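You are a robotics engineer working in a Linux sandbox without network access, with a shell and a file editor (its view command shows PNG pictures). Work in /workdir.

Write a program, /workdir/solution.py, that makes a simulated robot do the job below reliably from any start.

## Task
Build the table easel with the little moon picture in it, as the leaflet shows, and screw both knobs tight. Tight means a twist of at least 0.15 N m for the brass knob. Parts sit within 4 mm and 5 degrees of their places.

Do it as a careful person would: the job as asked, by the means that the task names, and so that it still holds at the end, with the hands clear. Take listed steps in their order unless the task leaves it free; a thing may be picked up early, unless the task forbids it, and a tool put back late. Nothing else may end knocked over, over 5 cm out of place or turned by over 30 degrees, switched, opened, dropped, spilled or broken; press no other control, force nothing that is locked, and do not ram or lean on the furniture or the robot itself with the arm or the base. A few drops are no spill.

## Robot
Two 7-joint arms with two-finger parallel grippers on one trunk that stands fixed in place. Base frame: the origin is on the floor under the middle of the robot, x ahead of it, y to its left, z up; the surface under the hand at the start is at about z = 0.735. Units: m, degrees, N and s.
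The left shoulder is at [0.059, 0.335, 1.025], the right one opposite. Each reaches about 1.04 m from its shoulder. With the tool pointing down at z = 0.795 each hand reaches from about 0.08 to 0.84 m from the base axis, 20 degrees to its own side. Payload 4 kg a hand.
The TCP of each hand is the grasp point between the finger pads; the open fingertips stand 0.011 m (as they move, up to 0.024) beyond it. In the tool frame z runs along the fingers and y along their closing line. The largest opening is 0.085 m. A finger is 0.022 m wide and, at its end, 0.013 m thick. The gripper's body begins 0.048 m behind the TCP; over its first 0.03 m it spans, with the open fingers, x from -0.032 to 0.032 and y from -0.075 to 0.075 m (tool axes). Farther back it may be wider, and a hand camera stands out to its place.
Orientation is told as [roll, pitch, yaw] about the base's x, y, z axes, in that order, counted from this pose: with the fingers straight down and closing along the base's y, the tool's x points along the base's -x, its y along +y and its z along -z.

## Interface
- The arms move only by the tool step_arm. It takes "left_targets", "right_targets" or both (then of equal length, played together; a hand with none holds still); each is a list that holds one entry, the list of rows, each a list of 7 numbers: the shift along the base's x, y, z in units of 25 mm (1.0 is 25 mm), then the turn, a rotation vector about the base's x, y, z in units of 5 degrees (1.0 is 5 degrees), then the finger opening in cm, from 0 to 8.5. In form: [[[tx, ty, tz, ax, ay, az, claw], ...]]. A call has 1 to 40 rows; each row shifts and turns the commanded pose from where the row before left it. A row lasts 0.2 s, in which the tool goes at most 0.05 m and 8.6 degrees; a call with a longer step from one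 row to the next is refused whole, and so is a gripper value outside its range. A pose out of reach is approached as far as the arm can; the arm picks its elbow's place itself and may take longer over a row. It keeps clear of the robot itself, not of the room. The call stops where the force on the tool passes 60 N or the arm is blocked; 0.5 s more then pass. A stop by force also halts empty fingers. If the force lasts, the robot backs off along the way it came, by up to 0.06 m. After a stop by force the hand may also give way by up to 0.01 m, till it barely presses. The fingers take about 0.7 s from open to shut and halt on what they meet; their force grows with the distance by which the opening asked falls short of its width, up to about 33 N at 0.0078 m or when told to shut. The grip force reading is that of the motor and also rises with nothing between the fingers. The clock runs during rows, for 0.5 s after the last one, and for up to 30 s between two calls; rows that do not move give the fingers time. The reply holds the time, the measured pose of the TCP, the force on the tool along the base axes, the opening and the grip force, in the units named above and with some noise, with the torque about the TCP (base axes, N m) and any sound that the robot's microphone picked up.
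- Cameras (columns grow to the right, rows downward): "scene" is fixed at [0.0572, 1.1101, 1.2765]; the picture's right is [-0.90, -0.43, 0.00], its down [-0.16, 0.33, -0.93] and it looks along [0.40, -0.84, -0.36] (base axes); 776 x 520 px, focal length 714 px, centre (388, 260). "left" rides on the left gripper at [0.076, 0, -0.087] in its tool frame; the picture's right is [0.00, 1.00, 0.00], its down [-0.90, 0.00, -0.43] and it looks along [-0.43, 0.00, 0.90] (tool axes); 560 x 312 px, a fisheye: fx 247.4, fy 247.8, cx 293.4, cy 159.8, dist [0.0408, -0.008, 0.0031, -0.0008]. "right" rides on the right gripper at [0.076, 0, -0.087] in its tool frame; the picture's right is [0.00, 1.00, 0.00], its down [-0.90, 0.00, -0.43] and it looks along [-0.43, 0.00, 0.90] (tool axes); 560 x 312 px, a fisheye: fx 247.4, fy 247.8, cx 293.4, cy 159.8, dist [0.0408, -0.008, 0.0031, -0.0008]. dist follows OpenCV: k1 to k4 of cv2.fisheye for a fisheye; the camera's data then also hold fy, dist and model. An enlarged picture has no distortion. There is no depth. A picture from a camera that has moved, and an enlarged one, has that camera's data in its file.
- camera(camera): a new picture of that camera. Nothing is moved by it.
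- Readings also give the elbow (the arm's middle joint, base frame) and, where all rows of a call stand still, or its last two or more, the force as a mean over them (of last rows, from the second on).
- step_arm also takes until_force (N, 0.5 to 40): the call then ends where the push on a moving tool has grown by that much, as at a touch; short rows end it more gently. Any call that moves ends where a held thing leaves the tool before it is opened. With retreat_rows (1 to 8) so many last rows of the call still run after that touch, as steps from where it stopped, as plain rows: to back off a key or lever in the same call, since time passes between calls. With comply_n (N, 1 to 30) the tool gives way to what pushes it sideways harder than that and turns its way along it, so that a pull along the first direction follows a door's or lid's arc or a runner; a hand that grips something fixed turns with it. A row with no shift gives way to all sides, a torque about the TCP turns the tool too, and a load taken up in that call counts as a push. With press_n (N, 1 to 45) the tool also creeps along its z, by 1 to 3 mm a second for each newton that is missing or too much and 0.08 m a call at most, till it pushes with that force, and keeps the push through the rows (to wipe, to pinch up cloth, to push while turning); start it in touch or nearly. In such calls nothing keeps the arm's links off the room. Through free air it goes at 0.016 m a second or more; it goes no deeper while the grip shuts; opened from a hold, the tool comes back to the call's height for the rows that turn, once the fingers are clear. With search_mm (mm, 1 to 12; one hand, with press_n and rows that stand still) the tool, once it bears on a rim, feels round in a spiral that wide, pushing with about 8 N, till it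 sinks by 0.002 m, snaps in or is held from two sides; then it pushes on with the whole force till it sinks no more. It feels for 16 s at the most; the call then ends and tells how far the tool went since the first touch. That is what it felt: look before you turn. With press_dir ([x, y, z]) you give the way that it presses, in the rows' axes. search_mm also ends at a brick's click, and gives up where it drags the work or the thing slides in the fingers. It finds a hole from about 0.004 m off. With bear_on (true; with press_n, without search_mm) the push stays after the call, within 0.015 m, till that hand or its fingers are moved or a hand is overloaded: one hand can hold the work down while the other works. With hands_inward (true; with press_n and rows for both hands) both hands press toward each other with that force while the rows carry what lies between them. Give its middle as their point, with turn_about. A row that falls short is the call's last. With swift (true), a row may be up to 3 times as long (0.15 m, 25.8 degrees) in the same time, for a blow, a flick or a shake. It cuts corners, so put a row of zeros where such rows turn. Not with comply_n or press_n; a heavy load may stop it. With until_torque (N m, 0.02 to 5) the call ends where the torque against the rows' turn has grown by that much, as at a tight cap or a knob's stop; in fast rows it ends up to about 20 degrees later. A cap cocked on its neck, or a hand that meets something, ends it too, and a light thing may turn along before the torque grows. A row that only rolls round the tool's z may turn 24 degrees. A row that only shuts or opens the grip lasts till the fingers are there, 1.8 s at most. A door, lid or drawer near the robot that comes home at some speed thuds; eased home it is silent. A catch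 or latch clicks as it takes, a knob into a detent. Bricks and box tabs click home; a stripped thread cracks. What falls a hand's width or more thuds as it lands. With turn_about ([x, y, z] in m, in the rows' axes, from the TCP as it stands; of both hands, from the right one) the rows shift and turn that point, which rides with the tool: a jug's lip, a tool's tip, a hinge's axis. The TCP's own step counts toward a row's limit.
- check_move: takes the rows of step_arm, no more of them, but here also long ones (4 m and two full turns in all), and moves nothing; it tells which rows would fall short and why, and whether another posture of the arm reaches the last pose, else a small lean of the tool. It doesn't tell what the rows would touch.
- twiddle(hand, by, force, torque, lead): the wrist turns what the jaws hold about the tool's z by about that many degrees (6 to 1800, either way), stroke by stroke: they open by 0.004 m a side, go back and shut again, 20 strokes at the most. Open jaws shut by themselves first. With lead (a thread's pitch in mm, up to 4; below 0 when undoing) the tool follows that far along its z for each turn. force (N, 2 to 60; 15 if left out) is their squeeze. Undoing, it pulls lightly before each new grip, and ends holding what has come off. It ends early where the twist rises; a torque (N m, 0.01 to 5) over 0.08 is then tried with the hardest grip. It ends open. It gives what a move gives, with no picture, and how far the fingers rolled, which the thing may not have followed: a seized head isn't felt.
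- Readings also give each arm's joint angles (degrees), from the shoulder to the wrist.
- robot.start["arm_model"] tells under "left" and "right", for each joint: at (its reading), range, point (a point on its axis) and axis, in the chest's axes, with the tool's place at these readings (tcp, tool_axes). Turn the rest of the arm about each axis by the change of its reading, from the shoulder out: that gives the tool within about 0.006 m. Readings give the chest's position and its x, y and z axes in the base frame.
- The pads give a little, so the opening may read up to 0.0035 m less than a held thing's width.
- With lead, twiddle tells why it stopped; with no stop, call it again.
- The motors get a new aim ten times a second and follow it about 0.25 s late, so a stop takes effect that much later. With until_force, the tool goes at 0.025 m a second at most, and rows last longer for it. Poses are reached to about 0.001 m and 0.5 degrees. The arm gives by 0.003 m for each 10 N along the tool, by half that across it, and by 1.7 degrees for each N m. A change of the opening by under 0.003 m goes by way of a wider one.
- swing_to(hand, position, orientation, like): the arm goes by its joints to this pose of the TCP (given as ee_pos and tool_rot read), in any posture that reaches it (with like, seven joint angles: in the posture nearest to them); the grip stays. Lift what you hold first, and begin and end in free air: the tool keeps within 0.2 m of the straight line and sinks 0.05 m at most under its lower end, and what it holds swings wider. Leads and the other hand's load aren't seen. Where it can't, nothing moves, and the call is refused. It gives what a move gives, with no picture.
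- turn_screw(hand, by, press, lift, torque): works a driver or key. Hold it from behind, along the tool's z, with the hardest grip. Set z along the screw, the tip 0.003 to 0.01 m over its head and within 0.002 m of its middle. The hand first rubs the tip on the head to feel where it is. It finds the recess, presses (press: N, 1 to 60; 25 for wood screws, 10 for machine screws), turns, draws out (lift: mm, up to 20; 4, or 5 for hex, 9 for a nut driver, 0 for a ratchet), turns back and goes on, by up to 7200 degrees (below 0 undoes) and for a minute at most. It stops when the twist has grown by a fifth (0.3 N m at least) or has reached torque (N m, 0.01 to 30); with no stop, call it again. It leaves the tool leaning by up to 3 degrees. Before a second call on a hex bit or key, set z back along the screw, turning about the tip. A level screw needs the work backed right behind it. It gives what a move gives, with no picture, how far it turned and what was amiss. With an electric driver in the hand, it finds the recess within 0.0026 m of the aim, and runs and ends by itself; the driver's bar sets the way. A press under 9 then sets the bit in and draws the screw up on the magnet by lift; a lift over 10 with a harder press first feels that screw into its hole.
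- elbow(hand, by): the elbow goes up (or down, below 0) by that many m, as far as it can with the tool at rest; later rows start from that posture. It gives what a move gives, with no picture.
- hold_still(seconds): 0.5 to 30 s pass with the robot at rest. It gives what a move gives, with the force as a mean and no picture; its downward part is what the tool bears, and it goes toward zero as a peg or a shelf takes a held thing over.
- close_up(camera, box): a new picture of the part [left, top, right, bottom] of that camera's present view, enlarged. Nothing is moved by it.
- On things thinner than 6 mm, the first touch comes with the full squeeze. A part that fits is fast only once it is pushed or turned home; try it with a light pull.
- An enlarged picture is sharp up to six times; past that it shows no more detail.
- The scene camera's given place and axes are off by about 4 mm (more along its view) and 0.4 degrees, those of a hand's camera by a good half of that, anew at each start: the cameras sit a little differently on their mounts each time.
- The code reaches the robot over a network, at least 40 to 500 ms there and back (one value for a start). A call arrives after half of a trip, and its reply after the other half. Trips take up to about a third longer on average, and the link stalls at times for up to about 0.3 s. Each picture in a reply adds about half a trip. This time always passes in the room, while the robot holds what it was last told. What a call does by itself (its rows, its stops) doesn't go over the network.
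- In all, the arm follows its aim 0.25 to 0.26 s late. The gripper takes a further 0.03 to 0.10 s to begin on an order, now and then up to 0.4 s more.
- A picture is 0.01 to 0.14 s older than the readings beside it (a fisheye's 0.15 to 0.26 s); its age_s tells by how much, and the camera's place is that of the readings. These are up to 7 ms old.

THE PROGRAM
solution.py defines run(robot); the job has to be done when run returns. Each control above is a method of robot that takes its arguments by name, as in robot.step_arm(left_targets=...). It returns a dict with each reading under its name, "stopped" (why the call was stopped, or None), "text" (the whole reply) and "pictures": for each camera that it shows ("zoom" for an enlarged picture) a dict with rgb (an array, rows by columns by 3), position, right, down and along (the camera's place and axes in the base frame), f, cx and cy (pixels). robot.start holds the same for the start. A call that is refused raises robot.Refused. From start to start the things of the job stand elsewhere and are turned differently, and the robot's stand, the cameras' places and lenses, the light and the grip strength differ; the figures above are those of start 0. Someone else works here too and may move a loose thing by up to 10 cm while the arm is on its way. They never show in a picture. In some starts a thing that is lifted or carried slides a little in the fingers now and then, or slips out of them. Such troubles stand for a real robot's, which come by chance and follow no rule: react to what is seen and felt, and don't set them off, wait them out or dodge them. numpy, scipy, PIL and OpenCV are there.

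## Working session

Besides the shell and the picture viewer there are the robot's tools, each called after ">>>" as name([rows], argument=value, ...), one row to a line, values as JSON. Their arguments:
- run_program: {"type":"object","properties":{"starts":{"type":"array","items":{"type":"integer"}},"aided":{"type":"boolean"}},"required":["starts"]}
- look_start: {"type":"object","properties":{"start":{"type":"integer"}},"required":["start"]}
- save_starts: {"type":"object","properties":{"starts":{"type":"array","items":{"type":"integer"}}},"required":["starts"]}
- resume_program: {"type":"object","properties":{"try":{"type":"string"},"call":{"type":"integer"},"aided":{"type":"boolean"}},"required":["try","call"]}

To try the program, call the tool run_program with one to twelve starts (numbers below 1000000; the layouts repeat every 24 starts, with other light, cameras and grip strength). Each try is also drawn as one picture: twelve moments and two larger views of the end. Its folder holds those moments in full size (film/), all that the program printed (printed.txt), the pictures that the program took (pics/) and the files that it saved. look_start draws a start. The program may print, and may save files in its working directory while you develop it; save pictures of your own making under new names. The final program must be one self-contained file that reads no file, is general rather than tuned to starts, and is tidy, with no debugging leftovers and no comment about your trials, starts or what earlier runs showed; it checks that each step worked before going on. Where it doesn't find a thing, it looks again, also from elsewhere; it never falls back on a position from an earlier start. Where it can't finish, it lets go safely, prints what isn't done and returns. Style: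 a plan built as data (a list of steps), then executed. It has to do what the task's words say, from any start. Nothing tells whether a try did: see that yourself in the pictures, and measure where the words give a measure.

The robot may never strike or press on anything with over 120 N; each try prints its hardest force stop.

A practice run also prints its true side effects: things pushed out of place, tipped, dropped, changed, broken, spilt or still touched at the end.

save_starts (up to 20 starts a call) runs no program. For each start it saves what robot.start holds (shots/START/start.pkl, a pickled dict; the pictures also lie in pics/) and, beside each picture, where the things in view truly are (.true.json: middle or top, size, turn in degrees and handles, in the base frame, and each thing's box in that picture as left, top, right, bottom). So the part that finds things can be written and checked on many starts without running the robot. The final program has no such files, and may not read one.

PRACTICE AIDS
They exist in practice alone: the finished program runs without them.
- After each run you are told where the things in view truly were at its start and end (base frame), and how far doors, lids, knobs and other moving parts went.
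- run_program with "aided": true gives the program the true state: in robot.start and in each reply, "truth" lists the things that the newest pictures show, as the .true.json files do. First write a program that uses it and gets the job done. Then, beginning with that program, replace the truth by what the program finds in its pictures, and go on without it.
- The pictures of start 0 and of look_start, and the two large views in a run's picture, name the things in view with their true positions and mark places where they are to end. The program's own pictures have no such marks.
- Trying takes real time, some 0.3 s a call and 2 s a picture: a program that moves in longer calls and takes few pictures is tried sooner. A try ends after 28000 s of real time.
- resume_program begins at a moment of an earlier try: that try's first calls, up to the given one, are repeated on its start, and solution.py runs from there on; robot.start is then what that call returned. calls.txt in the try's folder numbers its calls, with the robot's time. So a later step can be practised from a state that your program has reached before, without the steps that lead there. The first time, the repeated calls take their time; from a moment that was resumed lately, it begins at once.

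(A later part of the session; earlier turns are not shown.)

```bash
cd /workdir; cat src/25_vision.py
```

```text
# ---------------------------------------------------------------- vision

ENOUGH_EDGES = 0.55
DARK, GLARE = 25, 245
ON_TABLE = (20, 20, 0.05, 0.02, 0.02, 15)
NUDGED = (2, 2, 0.05, 0.02, 0.02, 1.5)
ANYHOW = (20, 20, 6, 6, 6, 15)
COARSE = (12, 8, 5, 3, 2, 1)
MEDIUM = (5, 3, 2, 1)
FINE = (3, 2, 1.2, 0.8)
MOUNT_SPREAD = np.r_[1.7 * MM, 1.7 * MM, 3 * MM, np.radians((0.2, 0.2, 0.2))]


def twist_pose(twist):
    return frame(twist[:3], rodrigues(twist[3:]))


class View:
    """An enlarged picture. `mount` is its camera's error (shift, turn), shared by all its pictures."""

    def __init__(self, picture, mount, blockers):
        axes = np.array([picture['right'], picture['down'], picture['along']]).T
        self.given = frame(picture['position'], Rotation.from_matrix(axes).as_matrix())
        self.mount, self.blockers = mount, blockers
        self.focal, self.centre = picture['f'], np.array([picture['cx'], picture['cy']]) - 0.5
        self.image = cv2.GaussianBlur(picture['rgb'].astype(np.float32), (0, 0), 0.7)
        pixels = self.image[::8, ::8].reshape(-1, 3)
        colourfulness = np.ptp(pixels, axis=1) / (pixels.max(1) + 1)
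        dull = (colourfulness <= np.percentile(colourfulness, 50)) & (pixels.max(1) < GLARE)
        self.grey = np.median(pixels[dull], axis=0) + 1 if dull.any() else np.full(3, 200.0)

    @property
    def pose(self):
        return self.given @ twist_pose(self.mount)

    def project(self, points):
        local = apply(inverse(self.pose), points)
        return self.focal * local[..., :2] / np.maximum(local[..., 2:], 1e-4) + self.centre

    def pixels_per_mm(self, point):
        return self.focal * MM / max(apply(inverse(self.pose), point)[2], 0.08)

    def shows(self, points, blockers):
        pixels = self.project(points)
        shown = ((pixels > 5) & (pixels < np.array(self.image.shape[1::-1]) - 6)).all(1)
        shown[shown] = ~(self.blockers + blockers).hide(points[shown], self.pose[:3, 3])
        return shown

    def sample(self, pixels):
        """The colours at a two-dimensional array of pixel places."""
        return cv2.remap(self.image, pixels.astype(np.float32), None, cv2.INTER_LINEAR,
                         borderMode=cv2.BORDER_REPLICATE)

    def tint(self, pixels):
        """Hue, saturation and brightness, relative to the grey of the picture; glare counts as very bright."""
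        colours = self.sample(pixels)
        colours = colours / self.grey * (1 + (colours.max(2, keepdims=True) > GLARE))
        return cv2.split(cv2.cvtColor(colours.astype(np.float32), cv2.COLOR_RGB2HSV))

    def edges_near(self, pixels, along, window):
        """How far across its direction each edge really is, and how plainly it shows (0 to 1)."""
        steps = np.arange(-window - 2, window + 2.1, 0.5)
        across = pixels[:, None] + (along[:, ::-1] * (-1, 1))[:, None] * steps[:, None]
        profile = sum(self.sample(across + k * along[:, None]) for k in (-1.5, 0, 1.5)) / 3
        slope = np.linalg.norm(profile[:, 2:] - profile[:, :-2], axis=2) / (profile[:, 1:-1].mean(2) + DARK)
        before, here, after = slope[:, :-2], slope[:, 1:-1], slope[:, 2:]
        merit = np.sqrt(here) * np.exp(-(steps[2:-2] / window) ** 2) * ((here >= before) & (here > after))
        best = np.arange(len(pixels)), merit.argmax(1)
        finer = (before - after)[best] / ((before + after - 2 * here)[best] - 1e-9) / 4
        plainness = ((here[best] - 0.025) / 0.075).clip(0, 1) * (merit[best] > 0)
        return steps[2:-2][best[1]] + finer.clip(-1, 1), plainness


def match(shape, pose, view, blockers, window):
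    """The edges of a thing in one view: points, directions in the picture, misses and weights."""
    points, tangents = shape.outline(apply(inverse(pose), view.pose[:3, 3]))
    points, tangents = apply(pose, points), tangents @ pose[:3, :3].T
    shown = view.shows(points, blockers)
    points, pixels = points[shown], view.project(points[shown])
    along = unit(view.project(points + 1e-4 * tangents[shown]) - pixels)
    misses, weights = view.edges_near(pixels, along, window) if len(points) else (np.zeros(0),) * 2
    return points, along, misses, weights


def fit(shape, pose, views, blockers, spread=ON_TABLE, pivot=None, windows=COARSE, calibrate=False):
    """Move a pose till the thing's edges lie on those in the views.

    spread (mm and degrees, in the pivot's axes) tells how far it may be off, windows (mm) how far
    to look for an edge in each round. With calibrate, the cameras' mounts are fitted too.
    """
    pivot = frame(apply(pose, shape.middle)) if pivot is None else pivot
    local, twist = inverse(pivot) @ pose, np.zeros(6)
    mounts = list({id(view.mount): view.mount for view in views}.values()) if calibrate else []
    spread = np.r_[np.multiply(spread[:3], MM), np.radians(spread[3:]), np.tile(MOUNT_SPREAD, len(mounts))]
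    for window in windows:
        found = []
        for view in views:
            width = max(2.0, window * view.pixels_per_mm(apply(pose, shape.middle)))
            points, along, miss, weight = match(shape, pose, view, blockers, width)
            camera = view.pose
            seen, across = apply(inverse(camera), points), along[:, ::-1] * (-1, 1)
            rate = view.focal / seen[:, 2:] * np.c_[across, -(across * seen[:, :2]).sum(1) / seen[:, 2]]
            push = rate @ camera[:3, :3].T @ pivot[:3, :3]
            columns = [push, np.cross(apply(inverse(pivot), points), push)]
            columns += [-np.c_[rate, np.cross(seen, rate)] * (view.mount is mount) for mount in mounts]
            found.append((np.hstack(columns), miss, weight, np.full(len(miss), width)))
        rows, misses, weights, widths = map(np.concatenate, zip(*found))
        step, state = np.zeros(len(spread)), np.concatenate([twist, *mounts])
        for scale in (1.0, 0.5, 0.3, 0.2):
            trust = weights / (1 + ((misses - rows @ step) / np.maximum(widths * scale, 0.5)) ** 2)
            step = np.linalg.solve((rows.T * trust) @ rows + np.diag(spread ** -2.0),
                                   (rows.T * trust) @ misses - state / spread ** 2)
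        for k, unknown in enumerate([twist, *mounts]):
            unknown += step[6 * k:6 * k + 6]
        pose = pivot @ twist_pose(twist) @ local
    return pose


def support(shape, pose, views, blockers, tolerance=0.6):
    """How well the views bear out a pose: the weight of the evidence, and the share of edges found."""
    hits, coloured = [], [0.5]
    for view in views:
        width = max(1.2, tolerance * view.pixels_per_mm(apply(pose, shape.middle)))
        points, _, misses, weights = match(shape, pose, view, blockers, 2 * width)
        if len(points):
            washed_out = (weights < 0.3) & (view.sample(view.project(points)[None])[0, :, 1] > GLARE)
            hits.extend((weights * np.exp(-(misses / width) ** 2 / 2))[~washed_out])
        core = apply(pose, shape.core)
        core = core[view.shows(core, blockers)]
        if shape.colour and len(core):
            coloured.extend(shape.colour(*view.tint(view.project(core)[None]))[0])
    found = sum(hits) * min(1.0, 2 * np.mean(coloured))
    return found - 0.45 * len(hits), found / max(len(hits), 25)


def best_fit(shape, guesses, views, blockers, tolerance=0.6, allowed=lambda pose: True, enough=ENOUGH_EDGES, **options):
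    """Of several guesses, the fitted pose that the views bear out best, or None; in a near tie, the first."""
    poses = list(filter(allowed, (fit(shape, guess, views, blockers, **options) for guess in filter(allowed, guesses))))
    rated = [(*support(shape, pose, views, blockers, tolerance), k) for k, pose in enumerate(poses)]
    borne_out = [(evidence + 2 * (k == 0), k) for evidence, share, k in rated if share > enough]
    return poses[max(borne_out)[1]] if borne_out else None


def overhang(pose, view):
    """How far along its x a picture really is from a pose, going by where its white top ends under the camera."""
    side, beyond = np.sign(apply(inverse(pose), view.pose[:3, 3])[0]), np.arange(-15, 15, 0.25)
    lines = apply(pose, np.array([[(side * (75 + x), y, 110) for x in beyond] for y in (-2, 0, 2)]) * MM)
    light = view.sample(view.project(lines)).mean((0, 2))
    dim = light < 0.9 * np.median(light[:16])
    return side * beyond[dim.argmax()] * MM if dim.any() else 0.0


def table_grid(area, cell, height):
    x, y = np.meshgrid(np.arange(*area[0], cell), np.arange(*area[1], cell))
    return np.dstack([x, y, np.full_like(x, TABLE_Z + height)])


def shown_on_grid(view, grid, blockers, every=4):
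    coarse = grid[every // 2::every, every // 2::every]
    shown = view.shows(coarse.reshape(-1, 3), blockers).reshape(coarse.shape[:2])
    return cv2.resize(shown.astype(np.float32), grid.shape[1::-1])


def peaks(score, count, apart):
    score = score.copy()
    for _ in range(count):
        _, best, _, (column, row) = cv2.minMaxLoc(score)
        if best > 0.15:
            yield best, (row, column)
        cv2.circle(score, (column, row), apart, 0, -1)


def edge_maps(views, blockers, grid):
    """For each of eight directions, how plainly the views show an edge at the points of a level grid."""
    maps, seen = np.zeros((8, *grid.shape[:2]), np.float32), 0
    for view in views:
        flat, shown = np.log(view.sample(view.project(grid)) + 60), shown_on_grid(view, grid, blockers)
        gx, gy = cv2.Sobel(flat, -1, 1, 0), cv2.Sobel(flat, -1, 0, 1)
        slopes = [np.linalg.norm(gx * np.sin(a) - gy * np.cos(a), axis=2) for a in np.arange(8) * np.pi / 8]
        for k in range(8):
            plain = ((slopes[k] - slopes[k - 4] - 0.15) / 0.6).clip(0, 1).astype(np.float32)
            maps[k] += shown * cv2.GaussianBlur(cv2.dilate(plain, None), (0, 0), 0.8)
        seen = seen + shown
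    return maps / np.maximum(seen, 1)


def top_rim(shape, rest):
    """Points and directions of the edges round the top of a thing at rest."""
    points = apply(rest, shape.edges[:, 0])
    tangents, one, other = (shape.edges[:, k] @ rest[:3, :3].T for k in (1, 2, 3))
    level = tangents.any(1) & (np.abs(tangents[:, 2]) < 0.3) & (np.maximum(one[:, 2], other[:, 2]) > 0.7)
    rim = level & (points[:, 2] > points[level, 2].max() - 0.007)
    return points[rim], tangents[rim]


def guess_by_outline(shape, stances, views, blockers, area, cell=0.0025, layer=0.005):
    """Scored poses at which the rim of the thing's top lies on edges in the views.

    A stance is a rest, the slope at which the thing leans, and its height over the table.
    """
    spots, pad, yaws = table_grid(area, cell, 0), int(0.1 / cell), np.arange(0, 360, 5)
    rows, columns = spots.shape[:2]

    @functools.lru_cache(None)
    def maps(level):
        return np.pad(edge_maps(views, blockers, spots + level * layer * Z), ((0, 0), (pad, pad), (pad, pad)))

    for rest, slope, height in stances:
        points, tangents = top_rim(shape, rest)
        middle = (points.max(0) + points.min(0)) / 2
        lean = shift(z=height + middle[2] + np.ptp(points[:, 0]) / 2 * np.sin(np.radians(slope))) @ spin(Y, slope)
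        rim, scores = apply(lean, points - middle), []
        for yaw in yaws:
            cells = np.round(apply(spin(Z, yaw), rim) / (cell, cell, layer)).astype(int) + (pad, pad, 0)
            ways = np.round((heading(tangents.T) + yaw) / 22.5).astype(int) % 8
            scores.append(sum(maps(level)[way, j:j + rows, i:i + columns] for (i, j, level), way in zip(cells, ways)))
        best = peaks(np.max(scores, axis=0) / len(rim), 5, int(0.015 / cell))
        for (score, at), flip in itertools.product(best, (0, 180)):
            yaw = yaws[np.argmax([found[at] for found in scores])]
            yield score, on_table(*spots[at][:2], yaw) @ lean @ spin(Z, flip) @ shift(*-middle) @ rest


def guess_by_colour(shape, stances, views, blockers, area, cell=0.0025):
    """Scored poses at which a small round thing lies on a spot of its colour."""
    for rest, _, height in stances:
        middle = apply(rest, shape.middle)
        grid = table_grid(area, cell, height + middle[2])
        shown = [shown_on_grid(view, grid, blockers) for view in views]
        spots = sum(s * shape.colour(*view.tint(view.project(grid))) for s, view in zip(shown, views))
        spots = spots / np.maximum(sum(shown), 1)
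        spots = cv2.GaussianBlur(spots, (0, 0), 0.006 / cell) - cv2.GaussianBlur(spots, (0, 0), 0.02 / cell)
        for score, at in peaks(spots, 4, int(0.02 / cell)):
            for turn in range(0, 360, 120 if abs(rest[2, 2]) > 0.5 else 45):
                yield score, on_table(*grid[at][:2], turn) @ shift(2 * MM, 0, height) @ shift(*-middle[:2]) @ rest


def guess(shape, stances, views, blockers, area):
    """Poses at which a thing may lie in an area of the table, the likeliest first."""
    scored = (guess_by_colour if shape is KNOB else guess_by_outline)(shape, stances, views, blockers, area)
    return [pose for _, pose in sorted(scored, key=lambda option: -option[0])]


def has_room(shape, pose, blockers):
    return shape.boxes.at(pose).gap(blockers) > -6 * MM


def search(shape, views, blockers, area, tolerance=0.6):
    """The pose of a thing that rests somewhere on the table in its usual way, or None."""
    top, where = shape.top
    guesses = [pose @ inverse(where) for pose in guess(top, [(shape.rest @ where, 0, 0)], views, blockers, area)]
    return best_fit(shape, guesses, views, blockers, tolerance, lambda pose: has_room(shape, pose, blockers),
                    windows=MEDIUM if shape is KNOB else COARSE)


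def clutter(views, known, area, cell=0.005, coarse=4):
    """Columns that hold all the colourful things on the table which are not among the known ones.

    It takes two views that agree, or three for a spot with nothing colourful under it, like a grey bottle's cap.
    """
    grid = table_grid(area, cell, 0)
    heights, verdicts = np.zeros(grid.shape[:2], np.float32), []
    for view in views:
        hue, saturation, brightness = view.tint(view.project(grid))
        colourful = (saturation > 0.25) & (brightness > 0.5) & ((hue < 185) | (hue > 260))
        colourful = cv2.dilate(cv2.erode(colourful.astype(np.float32), np.ones((2, 2))), None)
        verdicts.append((2 * colourful - 1) * (shown_on_grid(view, grid, known.grown(0.008), 1) > 0.5))
    standing = np.ones(grid.shape[:2], bool)
    for height in np.arange(0.01, 0.14, 0.01):
        votes = []
        for view, verdict in zip(views, verdicts):
            eye = view.pose[:3, 3]
            behind = eye + (grid - eye) * (eye[2] - TABLE_Z) / (eye[2] - TABLE_Z - height)
            places = (behind - grid[0, 0])[..., :2] / cell
            votes.append(cv2.remap(verdict, places.astype(np.float32), None, cv2.INTER_NEAREST))
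        agreeing = (np.min(votes, axis=0) >= 0) * np.sum(votes, axis=0)
        heights[agreeing >= 3 - standing] = height + 0.01
        standing &= cv2.dilate((agreeing >= 2).astype(np.uint8), np.ones((5, 5))) > 0
    tops = cv2.dilate(heights, np.ones((coarse, coarse)), anchor=(0, 0))[::coarse, ::coarse]
    middles = grid[::coarse, ::coarse][tops > 0] + (coarse - 1) * cell / 2 * (X + Y)
    return Boxes([frame(middle) for middle in middles],
                 [(coarse * cell / 2, coarse * cell / 2, top) for top in tops[tops > 0]])
```

```bash
cd /workdir; cat dev/rl.py; ls runs/043_start21 runs/043_start21/pics | head -30; cat runs/043_start21/pics/398*.json; head -30 runs/043_start21/printed.txt
```

```text
"""load real-run logs"""
from lib import *
import lib,io,os,warnings
warnings.filterwarnings('ignore', message='Gimbal')
class U(pickle.Unpickler):
    def find_class(s,m,n): return lib.__dict__[n] if n in('Part','Arm','Workplace','Boxes','View','Grip','Move') else super().find_class(m,n)
    def persistent_load(s,p):
        if p[0]=='shape': return next(v for v in lib.__dict__.values() if isinstance(v,Shape) and v.name==p[1])
        if p[0]=='robot': return None
        return list(FITTINGS.values())[p[1]].places[p[2]]
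def rundir(r): return glob.glob(f'/workdir/runs/{r}')[0] if '_' in r else None
def checkpoint(r,n):
    k,state,start=U(open(f'/workdir/runs/{r}/cp{n}.pkl','rb')).load(); w=Workplace.__new__(Workplace); w.__dict__.update(state); w.start=start; [(setattr(a,"bounds",getattr(a,"bounds",EASY_JOINTS)),setattr(a,"missed",getattr(a,"missed",[]))) for a in w.arms]; [setattr(p,"finished",getattr(p,"finished",getattr(p,"tight",False))) for p in w.parts]; return w
def records(r,name):
    out=[]
    with open(f'/workdir/runs/{r}/{name}.pkl','rb') as f:
        try:
            while True: out.append(pickle.load(f))
        except EOFError: return out
SH={v.name:v for v in lib.__dict__.values() if isinstance(v,Shape)}
def mkview(d,mount=None):
    g=d['given']; v=View(dict(rgb=cv2.imdecode(d['jpg'],1),position=g[:3,3],right=g[:3,0],down=g[:3,1],along=g[:3,2],f=d['focal'],cx=d['centre'][0]+.5,cy=d['centre'][1]+.5),d['mount'] if mount is None else mount,Boxes(*d['blockers'])); v.n=d['n']; v.arm=d['arm']; v.parts=d['parts']; return v
def views(r):
    if os.path.exists(f'/workdir/runs/{r}/views.pkl'): return {d['n']:d for d in records(r,'views')}
    return {d['n']:d for d in (pickle.load(open(f,'rb')) for f in glob.glob(f'/workdir/runs/{r}/view*.pkl'))}
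def fmt(pose): return '(%.1f %.1f %.1f | %.1f %.1f %.1f)' % (*(pose[:3, 3] * 1e3), *Rotation.from_matrix(pose[:3, :3]).as_euler('xyz', degrees=True))
runs/043_start21:
calls.txt
film
film.png
pics
printed.txt
solution.py

runs/043_start21/pics:
000_left.json
000_left.png
000_right.json
000_right.png
000_scene.json
000_scene.png
004_zoom.json
004_zoom.png
005_zoom.json
005_zoom.png
009_zoom.json
009_zoom.png
010_zoom.json
010_zoom.png
013_zoom.json
013_zoom.png
015_zoom.json
015_zoom.png
018_zoom.json
018_zoom.png
020_zoom.json
{"position": [0.5989, -0.1914, 1.0096], "right": [-0.0091, -0.989, -0.1476], "down": [-0.9464, -0.0392, 0.3205], "along": [-0.3228, 0.1427, -0.9357], "f": 752.7, "cx": 288.4, "cy": 491.7, "age_s": 0.164}find the table
find the parts
set the base within reach
put in the first mast
put in the second mast
  the fingers did not close on the mast as they should
put in the second mast
  the fingers did not close on the mast as they should
put in the second mast
put in the second mast
slide the ledge down the masts
slide the ledge down the masts
stand the picture on the ledge
put the top bar on the studs
  the top bar slipped out of the fingers
put the top bar on the studs
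  the top bar is not in sight
put the top bar on the studs
  the top bar is not in sight
put the top bar on the studs
  the top bar is not in sight
put the top bar on the studs
  the top bar is not in sight
put the top bar on the studs
  the top bar is not in sight
put the top bar on the studs
  the top bar is not in sight
put the top bar on the studs
  the top bar is not in sight
put the top bar on the studs
```

>>> run_program(starts=[21], aided=true)

```text
start 21: the program ran to its end; ended at 1248 s after 642 calls; force stops 0; side effects: none; picture: runs/044_start21/film.png
truly, at the start (base frame, m): easel base middle [0.594, 0.09, 0.761], turned -87.0 degrees; easel mast middle [0.575, 0.2, 0.742], turned -88.0 degrees; easel mast middle [0.616, 0.253, 0.742], turned -88.0 degrees; easel ledge middle [0.564, -0.044, 0.744], turned 6.0 degrees; easel top bar middle [0.579, -0.168, 0.744], turned 9.0 degrees; little moon picture middle [0.71, 0.356, 0.798], turned -69.0 degrees; brass knob middle [0.718, 0.15, 0.744], turned -53.0 degrees; brass knob middle [0.482, 0.1, 0.744], turned 27.0 degrees; sealed gold glitter bottle middle [0.53, 0.51, 0.793], turned -90.0 degrees; leaflet middle [0.78, -0.115, 0.868], turned -90.0 degrees; picture holder middle [0.71, 0.356, 0.75], turned -69.0 degrees; sealed silver metallic bottle middle [0.62, 0.52, 0.786], turned -90.0 degrees; caddy handle middle [0.62, 0.59, 0.791], turned 90.0 degrees; sealed base coat jar middle [0.54, 0.59, 0.772], turned -90.0 degrees
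truly, at the end (base frame, m): easel base middle [0.549, 0.084, 0.761], turned 87.0 degrees; easel mast middle [0.552, 0.034, 0.839], turned 174.0 degrees; easel mast middle [0.558, 0.133, 0.839], turned 175.0 degrees; easel ledge middle [0.571, 0.082, 0.795], turned 87.0 degrees; easel top bar middle [0.549, 0.084, 0.909], turned 87.0 degrees; little moon picture middle [0.568, 0.083, 0.853], turned 87.0 degrees; brass knob middle [0.537, 0.035, 0.926], turned 124.0 degrees; brass knob middle [0.542, 0.134, 0.926], turned 129.0 degrees; sealed gold glitter bottle middle [0.53, 0.51, 0.793], turned -90.0 degrees; sealed silver metallic bottle middle [0.62, 0.52, 0.786], turned -90.0 degrees; picture holder middle [0.709, 0.356, 0.75], turned -69.0 degrees; caddy handle middle [0.62, 0.59, 0.791], turned 90.0 degrees; sealed base coat jar middle [0.54, 0.59, 0.772], turned -90.0 degrees; round mirror bezel middle [0.37, -0.535, 0.742], turned 90.0 degrees; wide chip brush middle [0.697, 0.551, 0.751], turned 0.0 degrees; leaflet middle [0.78, -0.115, 0.868], turned -90.0 degrees
truly, parts that move: left window handle turns from 0 (shut) to 90 (open) degrees: 0 at the start, 0 to 0 on the way, 0 at the end; right window handle turns from 0 (shut) to 90 (open) degrees: 0 at the start, 0 to 0 on the way, 0 at the end
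find the table
find the parts
set the base within reach
put in the first mast
put in the second mast
  the fingers did not close on the mast as they should
put in the second mast
  the fingers did not close on the mast as they should
put in the second mast
put in the second mast
slide the ledge down the masts
slide the ledge down the masts
stand the picture on the ledge
  the picture slipped out of the fingers
stand the picture on the ledge
put the top bar on the studs
put the first knob on its stud
screw the first knob tight
  the knob is tight at 0.23 N m
put the second knob on its stud
put the second knob on its stud
screw the second knob tight
  the knob is tight at 0.25 N m
see that the picture stands in the middle
```

```bash
cd /workdir/dev; export OMP_NUM_THREADS=1; grep -n "^==\|TROUBLE" ../runs/044_start21/trace.txt; cat > z3.py <<'E'
from rl import *
import json
from PIL import Image
r,n='044_start21',int(sys.argv[1]); w=checkpoint(r,n)
p=w.one(BAR); print(fmt(p.pose))
print('room gap',BAR.boxes.at(p.pose).gap(w.room.at(shift(z=-0.005))), 'screens gap',BAR.boxes.at(p.pose).gap(w.screens(p)))
def pv(k):
    d=json.load(open(f'/workdir/runs/043_start21/pics/{k:03d}_zoom.json')); d['rgb']=np.array(Image.open(f'/workdir/runs/043_start21/pics/{k:03d}_zoom.png').convert('RGB'))
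    return View(d,w.arms[1].mount if w.arms[1].name=='right' else w.arms[0].mount,Boxes())
vs=[pv(k) for k in (398,400,402)]
f=fit(BAR,p.pose,vs,w.screens(p),spread=ANYHOW)
print(fmt(f),[support(BAR,f,[v],w.screens(p),0.8) for v in vs],support(BAR,f,vs,w.screens(p),0.8))
pose=search_anyhow(w,p,vs,square_around(p.middle),Boxes(),False)
print(pose is not None and fmt(pose))
E
```

```text
1:== 0 find the table call 0 cpu1
14:== 1 find the parts call 12 cpu6
57:== 2 set the base within reach call 44 cpu21
90:== 3 put in the first mast call 63 cpu22
145:== 4 put in the second mast call 99 cpu25
163:!! TROUBLE the fingers did not close on the mast as they should mount/pick_up/pick_up
173:== 4 put in the second mast call 113 cpu26
226:!! TROUBLE the fingers did not close on the mast as they should mount/pick_up/pick_up
236:== 4 put in the second mast call 154 cpu50
292:== 4 put in the second mast call 191 cpu65
348:== 5 slide the ledge down the masts call 228 cpu68
385:== 5 slide the ledge down the masts call 251 cpu71
437:== 6 stand the picture on the ledge call 284 cpu74
458:!! TROUBLE the picture slipped out of the fingers mount/carry_out/go/travel/drive/order
468:== 6 stand the picture on the ledge call 301 cpu75
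536:== 7 put the top bar on the studs call 344 cpu88
590:== 8 put the first knob on its stud call 379 cpu91
653:== 9 screw the first knob tight call 419 cpu94
746:== 10 put the second knob on its stud call 497 cpu96
782:== 10 put the second knob on its stud call 519 cpu97
839:== 11 screw the second knob tight call 555 cpu100
931:== 13 see that the picture stands in the middle call 632 cpu102
```

```bash
cd /workdir/dev; export OMP_NUM_THREADS=1; python3 z3.py 344; sed -n 145,236p ../runs/044_start21/trace.txt | cut -c1-260
```

```text
(577.3 -161.0 735.0 | 0.0 -0.0 9.2)
room gap -0.007870430282204787 screens gap 0.029970740662671885
(577.6 -160.7 734.5 | 0.0 -0.1 9.3) [(np.float64(32.76854737790167), np.float64(0.9181221053985953)), (np.float64(49.35441741205461), np.float64(0.890664441179059)), (np.float64(32.528630867417256), np.float64(0.7960492645469921))] (np.float64(114.65159565737342), np.float64(0.8654043320919327))
False
== 4 put in the second mast call 99 cpu25
100 t190.4 step_arm   L n15 p[496.9, 330.5, 1068.9] r[9.2, 19.8, -177.5] F[-0.1, 0.0, 0.6] T[0.0, 0.0, -0.02] w31.9   <mount/review/park/travel/drive>
101 t191.9 step_arm   L n1 p[496.8, 330.4, 1069.1] r[9.2, 19.8, -177.5] F[-0.1, 0.3, 0.8] T[0.02, 0.02, -0.02] w85.0   <mount/review/park/set_claw/drive>
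102 t198.3 step_arm   R n28 p[497.6, -333.3, 1069.5] r[-8.9, 19.9, 177.3] F[-0.3, 0.1, 0.7] T[0.05, 0.0, 0.0] w85.2   <mount/review/park/travel/drive>
103 t198.3 close_up {'camera': 'left', 'box': [143, 0, 443, 200]}    <attempt/action/mount/review/_pic/picture>
104 t198.3 close_up {'camera': 'right', 'box': [143, 0, 443, 200]}    <attempt/action/mount/review/_pic/picture>
   MOVE mast left grip (-21.3 -0.0 88.1 | -180.0 -65.0 -0.0) from (526.2 250.2 742.0 | -98.2 90.0 -96.5) to (569.0 128.6 750.0 | 10.0 0.0 -89.6) mount
105 t201.3 step_arm   L n6 p[587.4, 251.8, 908.1] r[-0.2, 1.3, 179.8] F[-0.8, -0.2, -0.2] T[0.0, 0.04, 0.0] w85.0   <pick_up/pick_up/aim/travel/drive>
106 t201.3 close_up {'camera': 'left', 'box': [245, 0, 335, 193]}    <action/mount/pick_up/pick_up/_pic/picture>
   refit mast 0.92 (525.2 250.3 742.0 | -107.9 90.0 -105.9) moved (-0.0 0.1 -0.9 | -0.3 0.0 -0.0) [0.89]
107 t203.6 step_arm   L n5 p[639.3, 254.2, 817.4] r[-0.2, -25.2, -178.1] F[-0.3, -0.4, 0.0] T[-0.02, 0.0, 0.0] w85.0   <pick_up/pick_up/go/travel/drive>
108 t203.6 close_up {'camera': 'left', 'box': [248, 0, 338, 226]}    <action/mount/pick_up/pick_up/_pic/picture>
   refit mast 0.95 (525.1 250.3 742.0 | -17.2 90.0 -15.3) moved (0.0 0.0 -0.2 | 0.0 -0.0 -0.0) [0.93]
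109 t205.6 step_arm   L n1 p[639.3, 254.2, 817.3] r[-0.2, -25.2, -178.1] F[0.1, -0.1, -0.5] T[0.01, -0.02, 0.01] w31.5   <mount/pick_up/pick_up/set_claw/drive>
110 t206.9 step_arm   L n3 p[628.2, 253.3, 795.2] r[-0.2, -25.2, -178.1] F[0.4, 1.0, 0.8] T[0.03, 0.02, -0.01] w31.5   <mount/pick_up/pick_up/settle/drive>
111 t209.5 step_arm {'until_force': 6}  L n8 p[617.4, 252.9, 771.4] r[-0.5, -24.7, -178.0] F[0.0, -0.3, 0.8] T[0.07, -0.12, -0.02] w31.5 STOP[row 8 (left hand): touch]  <mount/pick_up/pick_up/feel/drive>
112 t210.4 step_arm   L n1 p[617.5, 253.0, 771.5] r[-0.2, -24.8, -177.8] F[-0.6, -1.0, 0.2] T[0.07, -0.1, -0.06] w31.5   <mount/pick_up/pick_up/open_and_leave/drive>
113 t212.4 step_arm   L n6 p[641.6, 254.8, 825.1] r[0.0, -25.1, -177.7] F[0.5, -0.1, -0.4] T[0.01, 0.0, 0.02] w31.5   <mount/pick_up/pick_up/open_and_leave/drive>
!! TROUBLE the fingers did not close on the mast as they should mount/pick_up/pick_up
      base (563.2 78.6 735.0 | -0.0 -0.0 90.4)  
      picture (709.6 355.9 743.0 | -0.0 -0.0 -69.0)  
      picture holder (709.1 355.8 735.0 | 0.0 0.0 -68.9)  
      ledge (563.0 -36.3 735.0 | 0.0 0.0 6.3)  
      top bar (577.3 -161.0 735.0 | 0.0 -0.0 9.2)  
      mast (569.8 28.6 750.0 | 10.7 0.0 -89.6) placed 
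      mast (525.1 250.3 742.0 | -17.2 90.0 -15.3)  lost
      knob (482.0 100.6 735.0 | -0.0 0.0 -0.2)  
      knob (717.7 150.1 735.0 | -0.0 0.0 -2.8)  
== 4 put in the second mast call 113 cpu26
114 t215.2 step_arm   L n9 p[497.4, 331.5, 1069.4] r[9.3, 19.5, -177.6] F[-0.2, -0.3, 0.1] T[0.01, 0.01, 0.0] w31.5   <mount/review/park/travel/drive>
115 t216.8 step_arm   L n1 p[497.7, 331.3, 1069.2] r[9.3, 19.4, -177.6] F[-0.1, -0.5, -0.3] T[-0.01, 0.01, 0.02] w84.7   <mount/review/park/set_claw/drive>
116 t216.8 close_up {'camera': 'left', 'box': [143, 0, 443, 200]}    <attempt/action/mount/review/_pic/picture>
117 t216.8 close_up {'camera': 'right', 'box': [143, 0, 443, 200]}    <attempt/action/mount/review/_pic/picture>
   refit base 0.81 (563.2 79.5 735.0 | -0.0 -0.0 90.2) moved (1.0 0.0 -0.0 | -0.0 0.0 -0.2) [0.83, 0.78]
   anyhow mast [116, 117] ('(543.1 135.8 745.8 | -2.9 26.4 84.8)', 0, np.False_, [0.76, 0.0]) cpu4
118 t223.0 step_arm   L n5 p[497.2, 244.5, 983.2] r[25.2, 5.9, -176.2] F[-0.5, 0.9, 0.2] T[-0.01, -0.02, 0.01] w84.7   <find_fallen/look_around/aim/travel/drive>
119 t223.0 close_up {'camera': 'left', 'box': [241, 61, 331, 151]}    <mount/review/find_fallen/look_around/_pic/picture>
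120 t227.9 step_arm   L n19 p[433.7, 174.3, 967.0] r[-33.5, -26.6, 65.1] F[-0.2, 0.1, 0.2] T[-0.01, 0.02, 0.01] w84.7   <find_fallen/look_around/aim/travel/drive>
121 t227.9 close_up {'camera': 'left', 'box': [245, 18, 335, 198]}    <mount/review/find_fallen/look_around/_pic/picture>
122 t229.4 step_arm   L n2 p[433.8, 174.4, 967.1] r[-33.5, -26.5, 65.2] F[-0.2, -0.1, 0.2] T[-0.01, -0.03, -0.01] w84.7   <find_fallen/look_around/aim/travel/drive>
123 t229.4 close_up {'camera': 'left', 'box': [245, 18, 335, 198]}    <mount/review/find_fallen/look_around/_pic/picture>
   anyhow mast [119, 121, 123] False cpu2
124 t236.3 step_arm   L n17 p[592.8, 100.1, 1048.1] r[0.2, 21.2, 179.6] F[-0.1, 0.5, -1.1] T[-0.02, -0.02, 0.0] w84.7   <more_and_more/look_down/go/travel/drive>
125 t236.3 close_up {'camera': 'left', 'box': [143, 0, 443, 200]}    <review/find_fallen/more_and_more/look_down/_pic/picture>
   anyhow mast [116, 117, 125] ('(465.1 93.8 746.7 | 2.0 47.7 -75.3)', 0, np.False_, [0.49, 0.73, 0.08]) cpu5
126 t243.6 step_arm   L n7 p[392.7, 29.7, 962.9] r[0.2, 21.3, -179.9] F[0.4, 0.6, -0.6] T[0.02, 0.01, -0.02] w84.7   <find_fallen/look_around/aim/travel/drive>
127 t243.6 close_up {'camera': 'left', 'box': [225, 47, 391, 137]}    <mount/review/find_fallen/look_around/_pic/picture>
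128 t246.3 step_arm   L n8 p[319.5, 19.0, 886.9] r[-47.7, 37.4, 128.4] F[0.4, -0.2, 0.1] T[0.01, -0.03, 0.01] w84.7   <find_fallen/look_around/aim/travel/drive>
129 t246.3 close_up {'camera': 'left', 'box': [253, 0, 343, 176]}    <mount/review/find_fallen/look_around/_pic/picture>
130 t253.2 step_arm   L n22 p[493.4, 171.7, 914.3] r[50.9, 7.3, 158.8] F[-0.7, -0.1, 0.1] T[0.03, 0.02, 0.0] w84.7   <find_fallen/look_around/aim/travel/drive>
131 t253.2 close_up {'camera': 'left', 'box': [206, 40, 383, 164]}    <mount/review/find_fallen/look_around/_pic/picture>
   anyhow mast [127, 129, 131] False cpu3
132 t258.6 step_arm   L n9 p[591.6, 350.6, 1049.2] r[0.3, 21.6, -179.8] F[0.0, 0.0, -0.1] T[0.02, 0.03, 0.0] w84.7   <more_and_more/look_down/go/travel/drive>
133 t258.6 close_up {'camera': 'left', 'box': [143, 0, 443, 200]}    <review/find_fallen/more_and_more/look_down/_pic/picture>
   anyhow mast [116, 117, 125, 133] ('(526.1 250.5 742.3 | -61.4 89.0 -59.9)', 0, np.True_, [0.77, 0.0, 0.89, 0.79]) cpu5
134 t266.2 step_arm   L n4 p[580.3, 275.7, 968.0] r[-5.6, 12.4, 179.0] F[-0.5, -0.1, -0.4] T[-0.01, 0.06, -0.02] w84.7   <find_fallen/look_around/aim/travel/drive>
135 t268.2 elbow {'hand': 'left', 'by': 0.4}  L n0 p[581.1, 275.8, 968.1] r[-5.6, 12.4, 179.0] F[-0.3, 0.9, 0.2] T[0.03, 0.02, -0.03] w84.7   <review/find_fallen/look_around/aim/travel>
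136 t269.5 step_arm   L n3 p[573.8, 226.9, 915.0] r[-8.7, 6.4, 178.6] F[0.9, 0.4, -0.6] T[-0.01, 0.0, 0.04] w84.7   <find_fallen/look_around/aim/travel/drive>
137 t269.5 close_up {'camera': 'left', 'box': [246, 2, 336, 193]}    <mount/review/find_fallen/look_around/_pic/picture>
138 t273.7 step_arm   L n13 p[500.4, 356.0, 829.0] r[50.2, 30.1, -160.9] F[-0.1, -0.2, -0.3] T[-0.01, 0.05, -0.01] w84.7   <find_fallen/look_around/aim/travel/drive>
139 t273.7 close_up {'camera': 'left', 'box': [253, 15, 343, 199]}    <mount/review/find_fallen/look_around/_pic/picture>
140 t275.4 step_arm   L n2 p[499.9, 355.9, 860.0] r[50.1, 30.1, -161.0] F[-0.5, -1.2, 0.2] T[0.04, -0.02, -0.01] w84.7   <find_fallen/look_around/aim/travel/drive>
141 t277.9 elbow {'hand': 'left', 'by': 0.4}  L n0 p[499.8, 356.7, 859.9] r[50.1, 30.1, -160.9] F[1.1, -0.2, 0.3] T[0.01, 0.01, -0.02] w84.7   <review/find_fallen/look_around/aim/travel>
142 t287.0 step_arm   L n40 p[525.1, 230.0, 950.4] r[-9.8, -37.7, 32.5] F[0.1, 0.0, -0.6] T[0.02, 0.01, -0.02] w84.7   <find_fallen/look_around/aim/travel/drive>
143 t288.3 step_arm   L n3 p[525.3, 230.1, 895.4] r[-9.8, -37.7, 32.6] F[-0.1, -0.4, 0.1] T[0.01, 0.0, -0.02] w84.7   <find_fallen/look_around/aim/travel/drive>
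144 t288.3 close_up {'camera': 'left', 'box': [251, 9, 368, 150]}    <mount/review/find_fallen/look_around/_pic/picture>
   anyhow mast [137, 139, 144] ('(526.3 249.8 743.1 | 138.1 89.3 140.2)', 0, np.True_, [0.79, 0.84, 0.89]) cpu3
   refit mast 0.8 (526.3 249.9 742.0 | 175.5 90.0 177.6) moved (-0.0 0.1 0.1 | 0.0 0.0 0.0) [0.71, 0.66, 0.84]
145 t296.2 step_arm   L n21 p[496.6, 329.8, 1069.2] r[8.9, 20.0, -177.6] F[-0.3, 0.8, -0.2] T[-0.01, 0.03, -0.02] w84.7   <mount/review/park/travel/drive>
   MOVE mast left grip (-21.3 -0.0 88.1 | -180.0 -65.0 -0.0) from (526.3 249.9 742.0 | 175.5 90.0 177.6) to (569.1 129.5 750.0 | 10.0 0.0 -89.8) mount
146 t298.6 step_arm   L n6 p[588.3, 251.4, 908.3] r[0.2, 1.4, -179.8] F[-0.6, -0.1, 0.6] T[0.0, -0.04, -0.03] w84.7   <pick_up/pick_up/aim/travel/drive>
147 t298.6 close_up {'camera': 'left', 'box': [244, 0, 334, 194]}    <action/mount/pick_up/pick_up/_pic/picture>
   refit mast 0.81 (525.3 250.2 742.0 | 175.4 90.0 177.4) moved (0.0 0.4 -1.1 | 0.0 -0.0 0.0) [0.79]
148 t300.9 step_arm   L n5 p[638.7, 253.3, 817.1] r[-0.2, -25.1, -178.0] F[-0.4, 0.6, -0.7] T[-0.06, 0.03, -0.01] w84.7   <pick_up/pick_up/go/travel/drive>
149 t300.9 close_up {'camera': 'left', 'box': [246, 0, 336, 226]}    <action/mount/pick_up/pick_up/_pic/picture>
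   refit mast 0.95 (525.3 250.7 742.0 | 175.6 90.0 177.5) moved (0.0 0.4 0.1 | 0.1 -0.0 -0.0) [0.94]
150 t302.8 step_arm   L n1 p[638.9, 253.5, 817.4] r[-0.2, -25.1, -177.9] F[0.1, 0.8, -0.2] T[-0.01, 0.0, -0.01] w32.4   <mount/pick_up/pick_up/set_claw/drive>
151 t304.1 step_arm   L n3 p[627.9, 254.2, 795.4] r[-0.2, -25.1, -178.0] F[-0.9, 0.3, 0.4] T[0.0, 0.01, -0.02] w32.4   <mount/pick_up/pick_up/settle/drive>
152 t306.8 step_arm {'until_force': 6}  L n8 p[616.8, 252.1, 769.7] r[-0.3, -24.3, -178.1] F[1.1, -0.1, 0.6] T[0.07, -0.06, -0.04] w32.4 STOP[row 8 (left hand): touch]  <mount/pick_up/pick_up/feel/drive>
153 t307.6 step_arm   L n1 p[615.9, 253.0, 769.6] r[-0.1, -24.6, -178.1] F[-0.7, -1.1, 1.4] T[0.12, -0.04, -0.05] w32.4   <mount/pick_up/pick_up/open_and_leave/drive>
154 t309.3 step_arm   L n5 p[639.7, 255.0, 824.3] r[0.2, -24.9, -178.0] F[0.5, -0.7, 0.2] T[0.02, 0.02, 0.0] w32.4   <mount/pick_up/pick_up/open_and_leave/drive>
!! TROUBLE the fingers did not close on the mast as they should mount/pick_up/pick_up
      base (563.2 79.5 735.0 | -0.0 -0.0 90.2)  
      picture (709.6 355.9 743.0 | -0.0 -0.0 -69.0)  
      picture holder (709.1 355.8 735.0 | 0.0 0.0 -68.9)  
      ledge (563.0 -36.3 735.0 | 0.0 0.0 6.3)  
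      top bar (577.3 -161.0 735.0 | 0.0 -0.0 9.2)  
      mast (569.6 29.5 750.0 | 10.7 0.0 -89.8) placed 
      mast (525.3 250.7 742.0 | 175.6 90.0 177.5)  lost
      knob (482.0 100.6 735.0 | -0.0 0.0 -0.2)  
      knob (717.7 150.1 735.0 | -0.0 0.0 -2.8)  
== 4 put in the second mast call 154 cpu50
```

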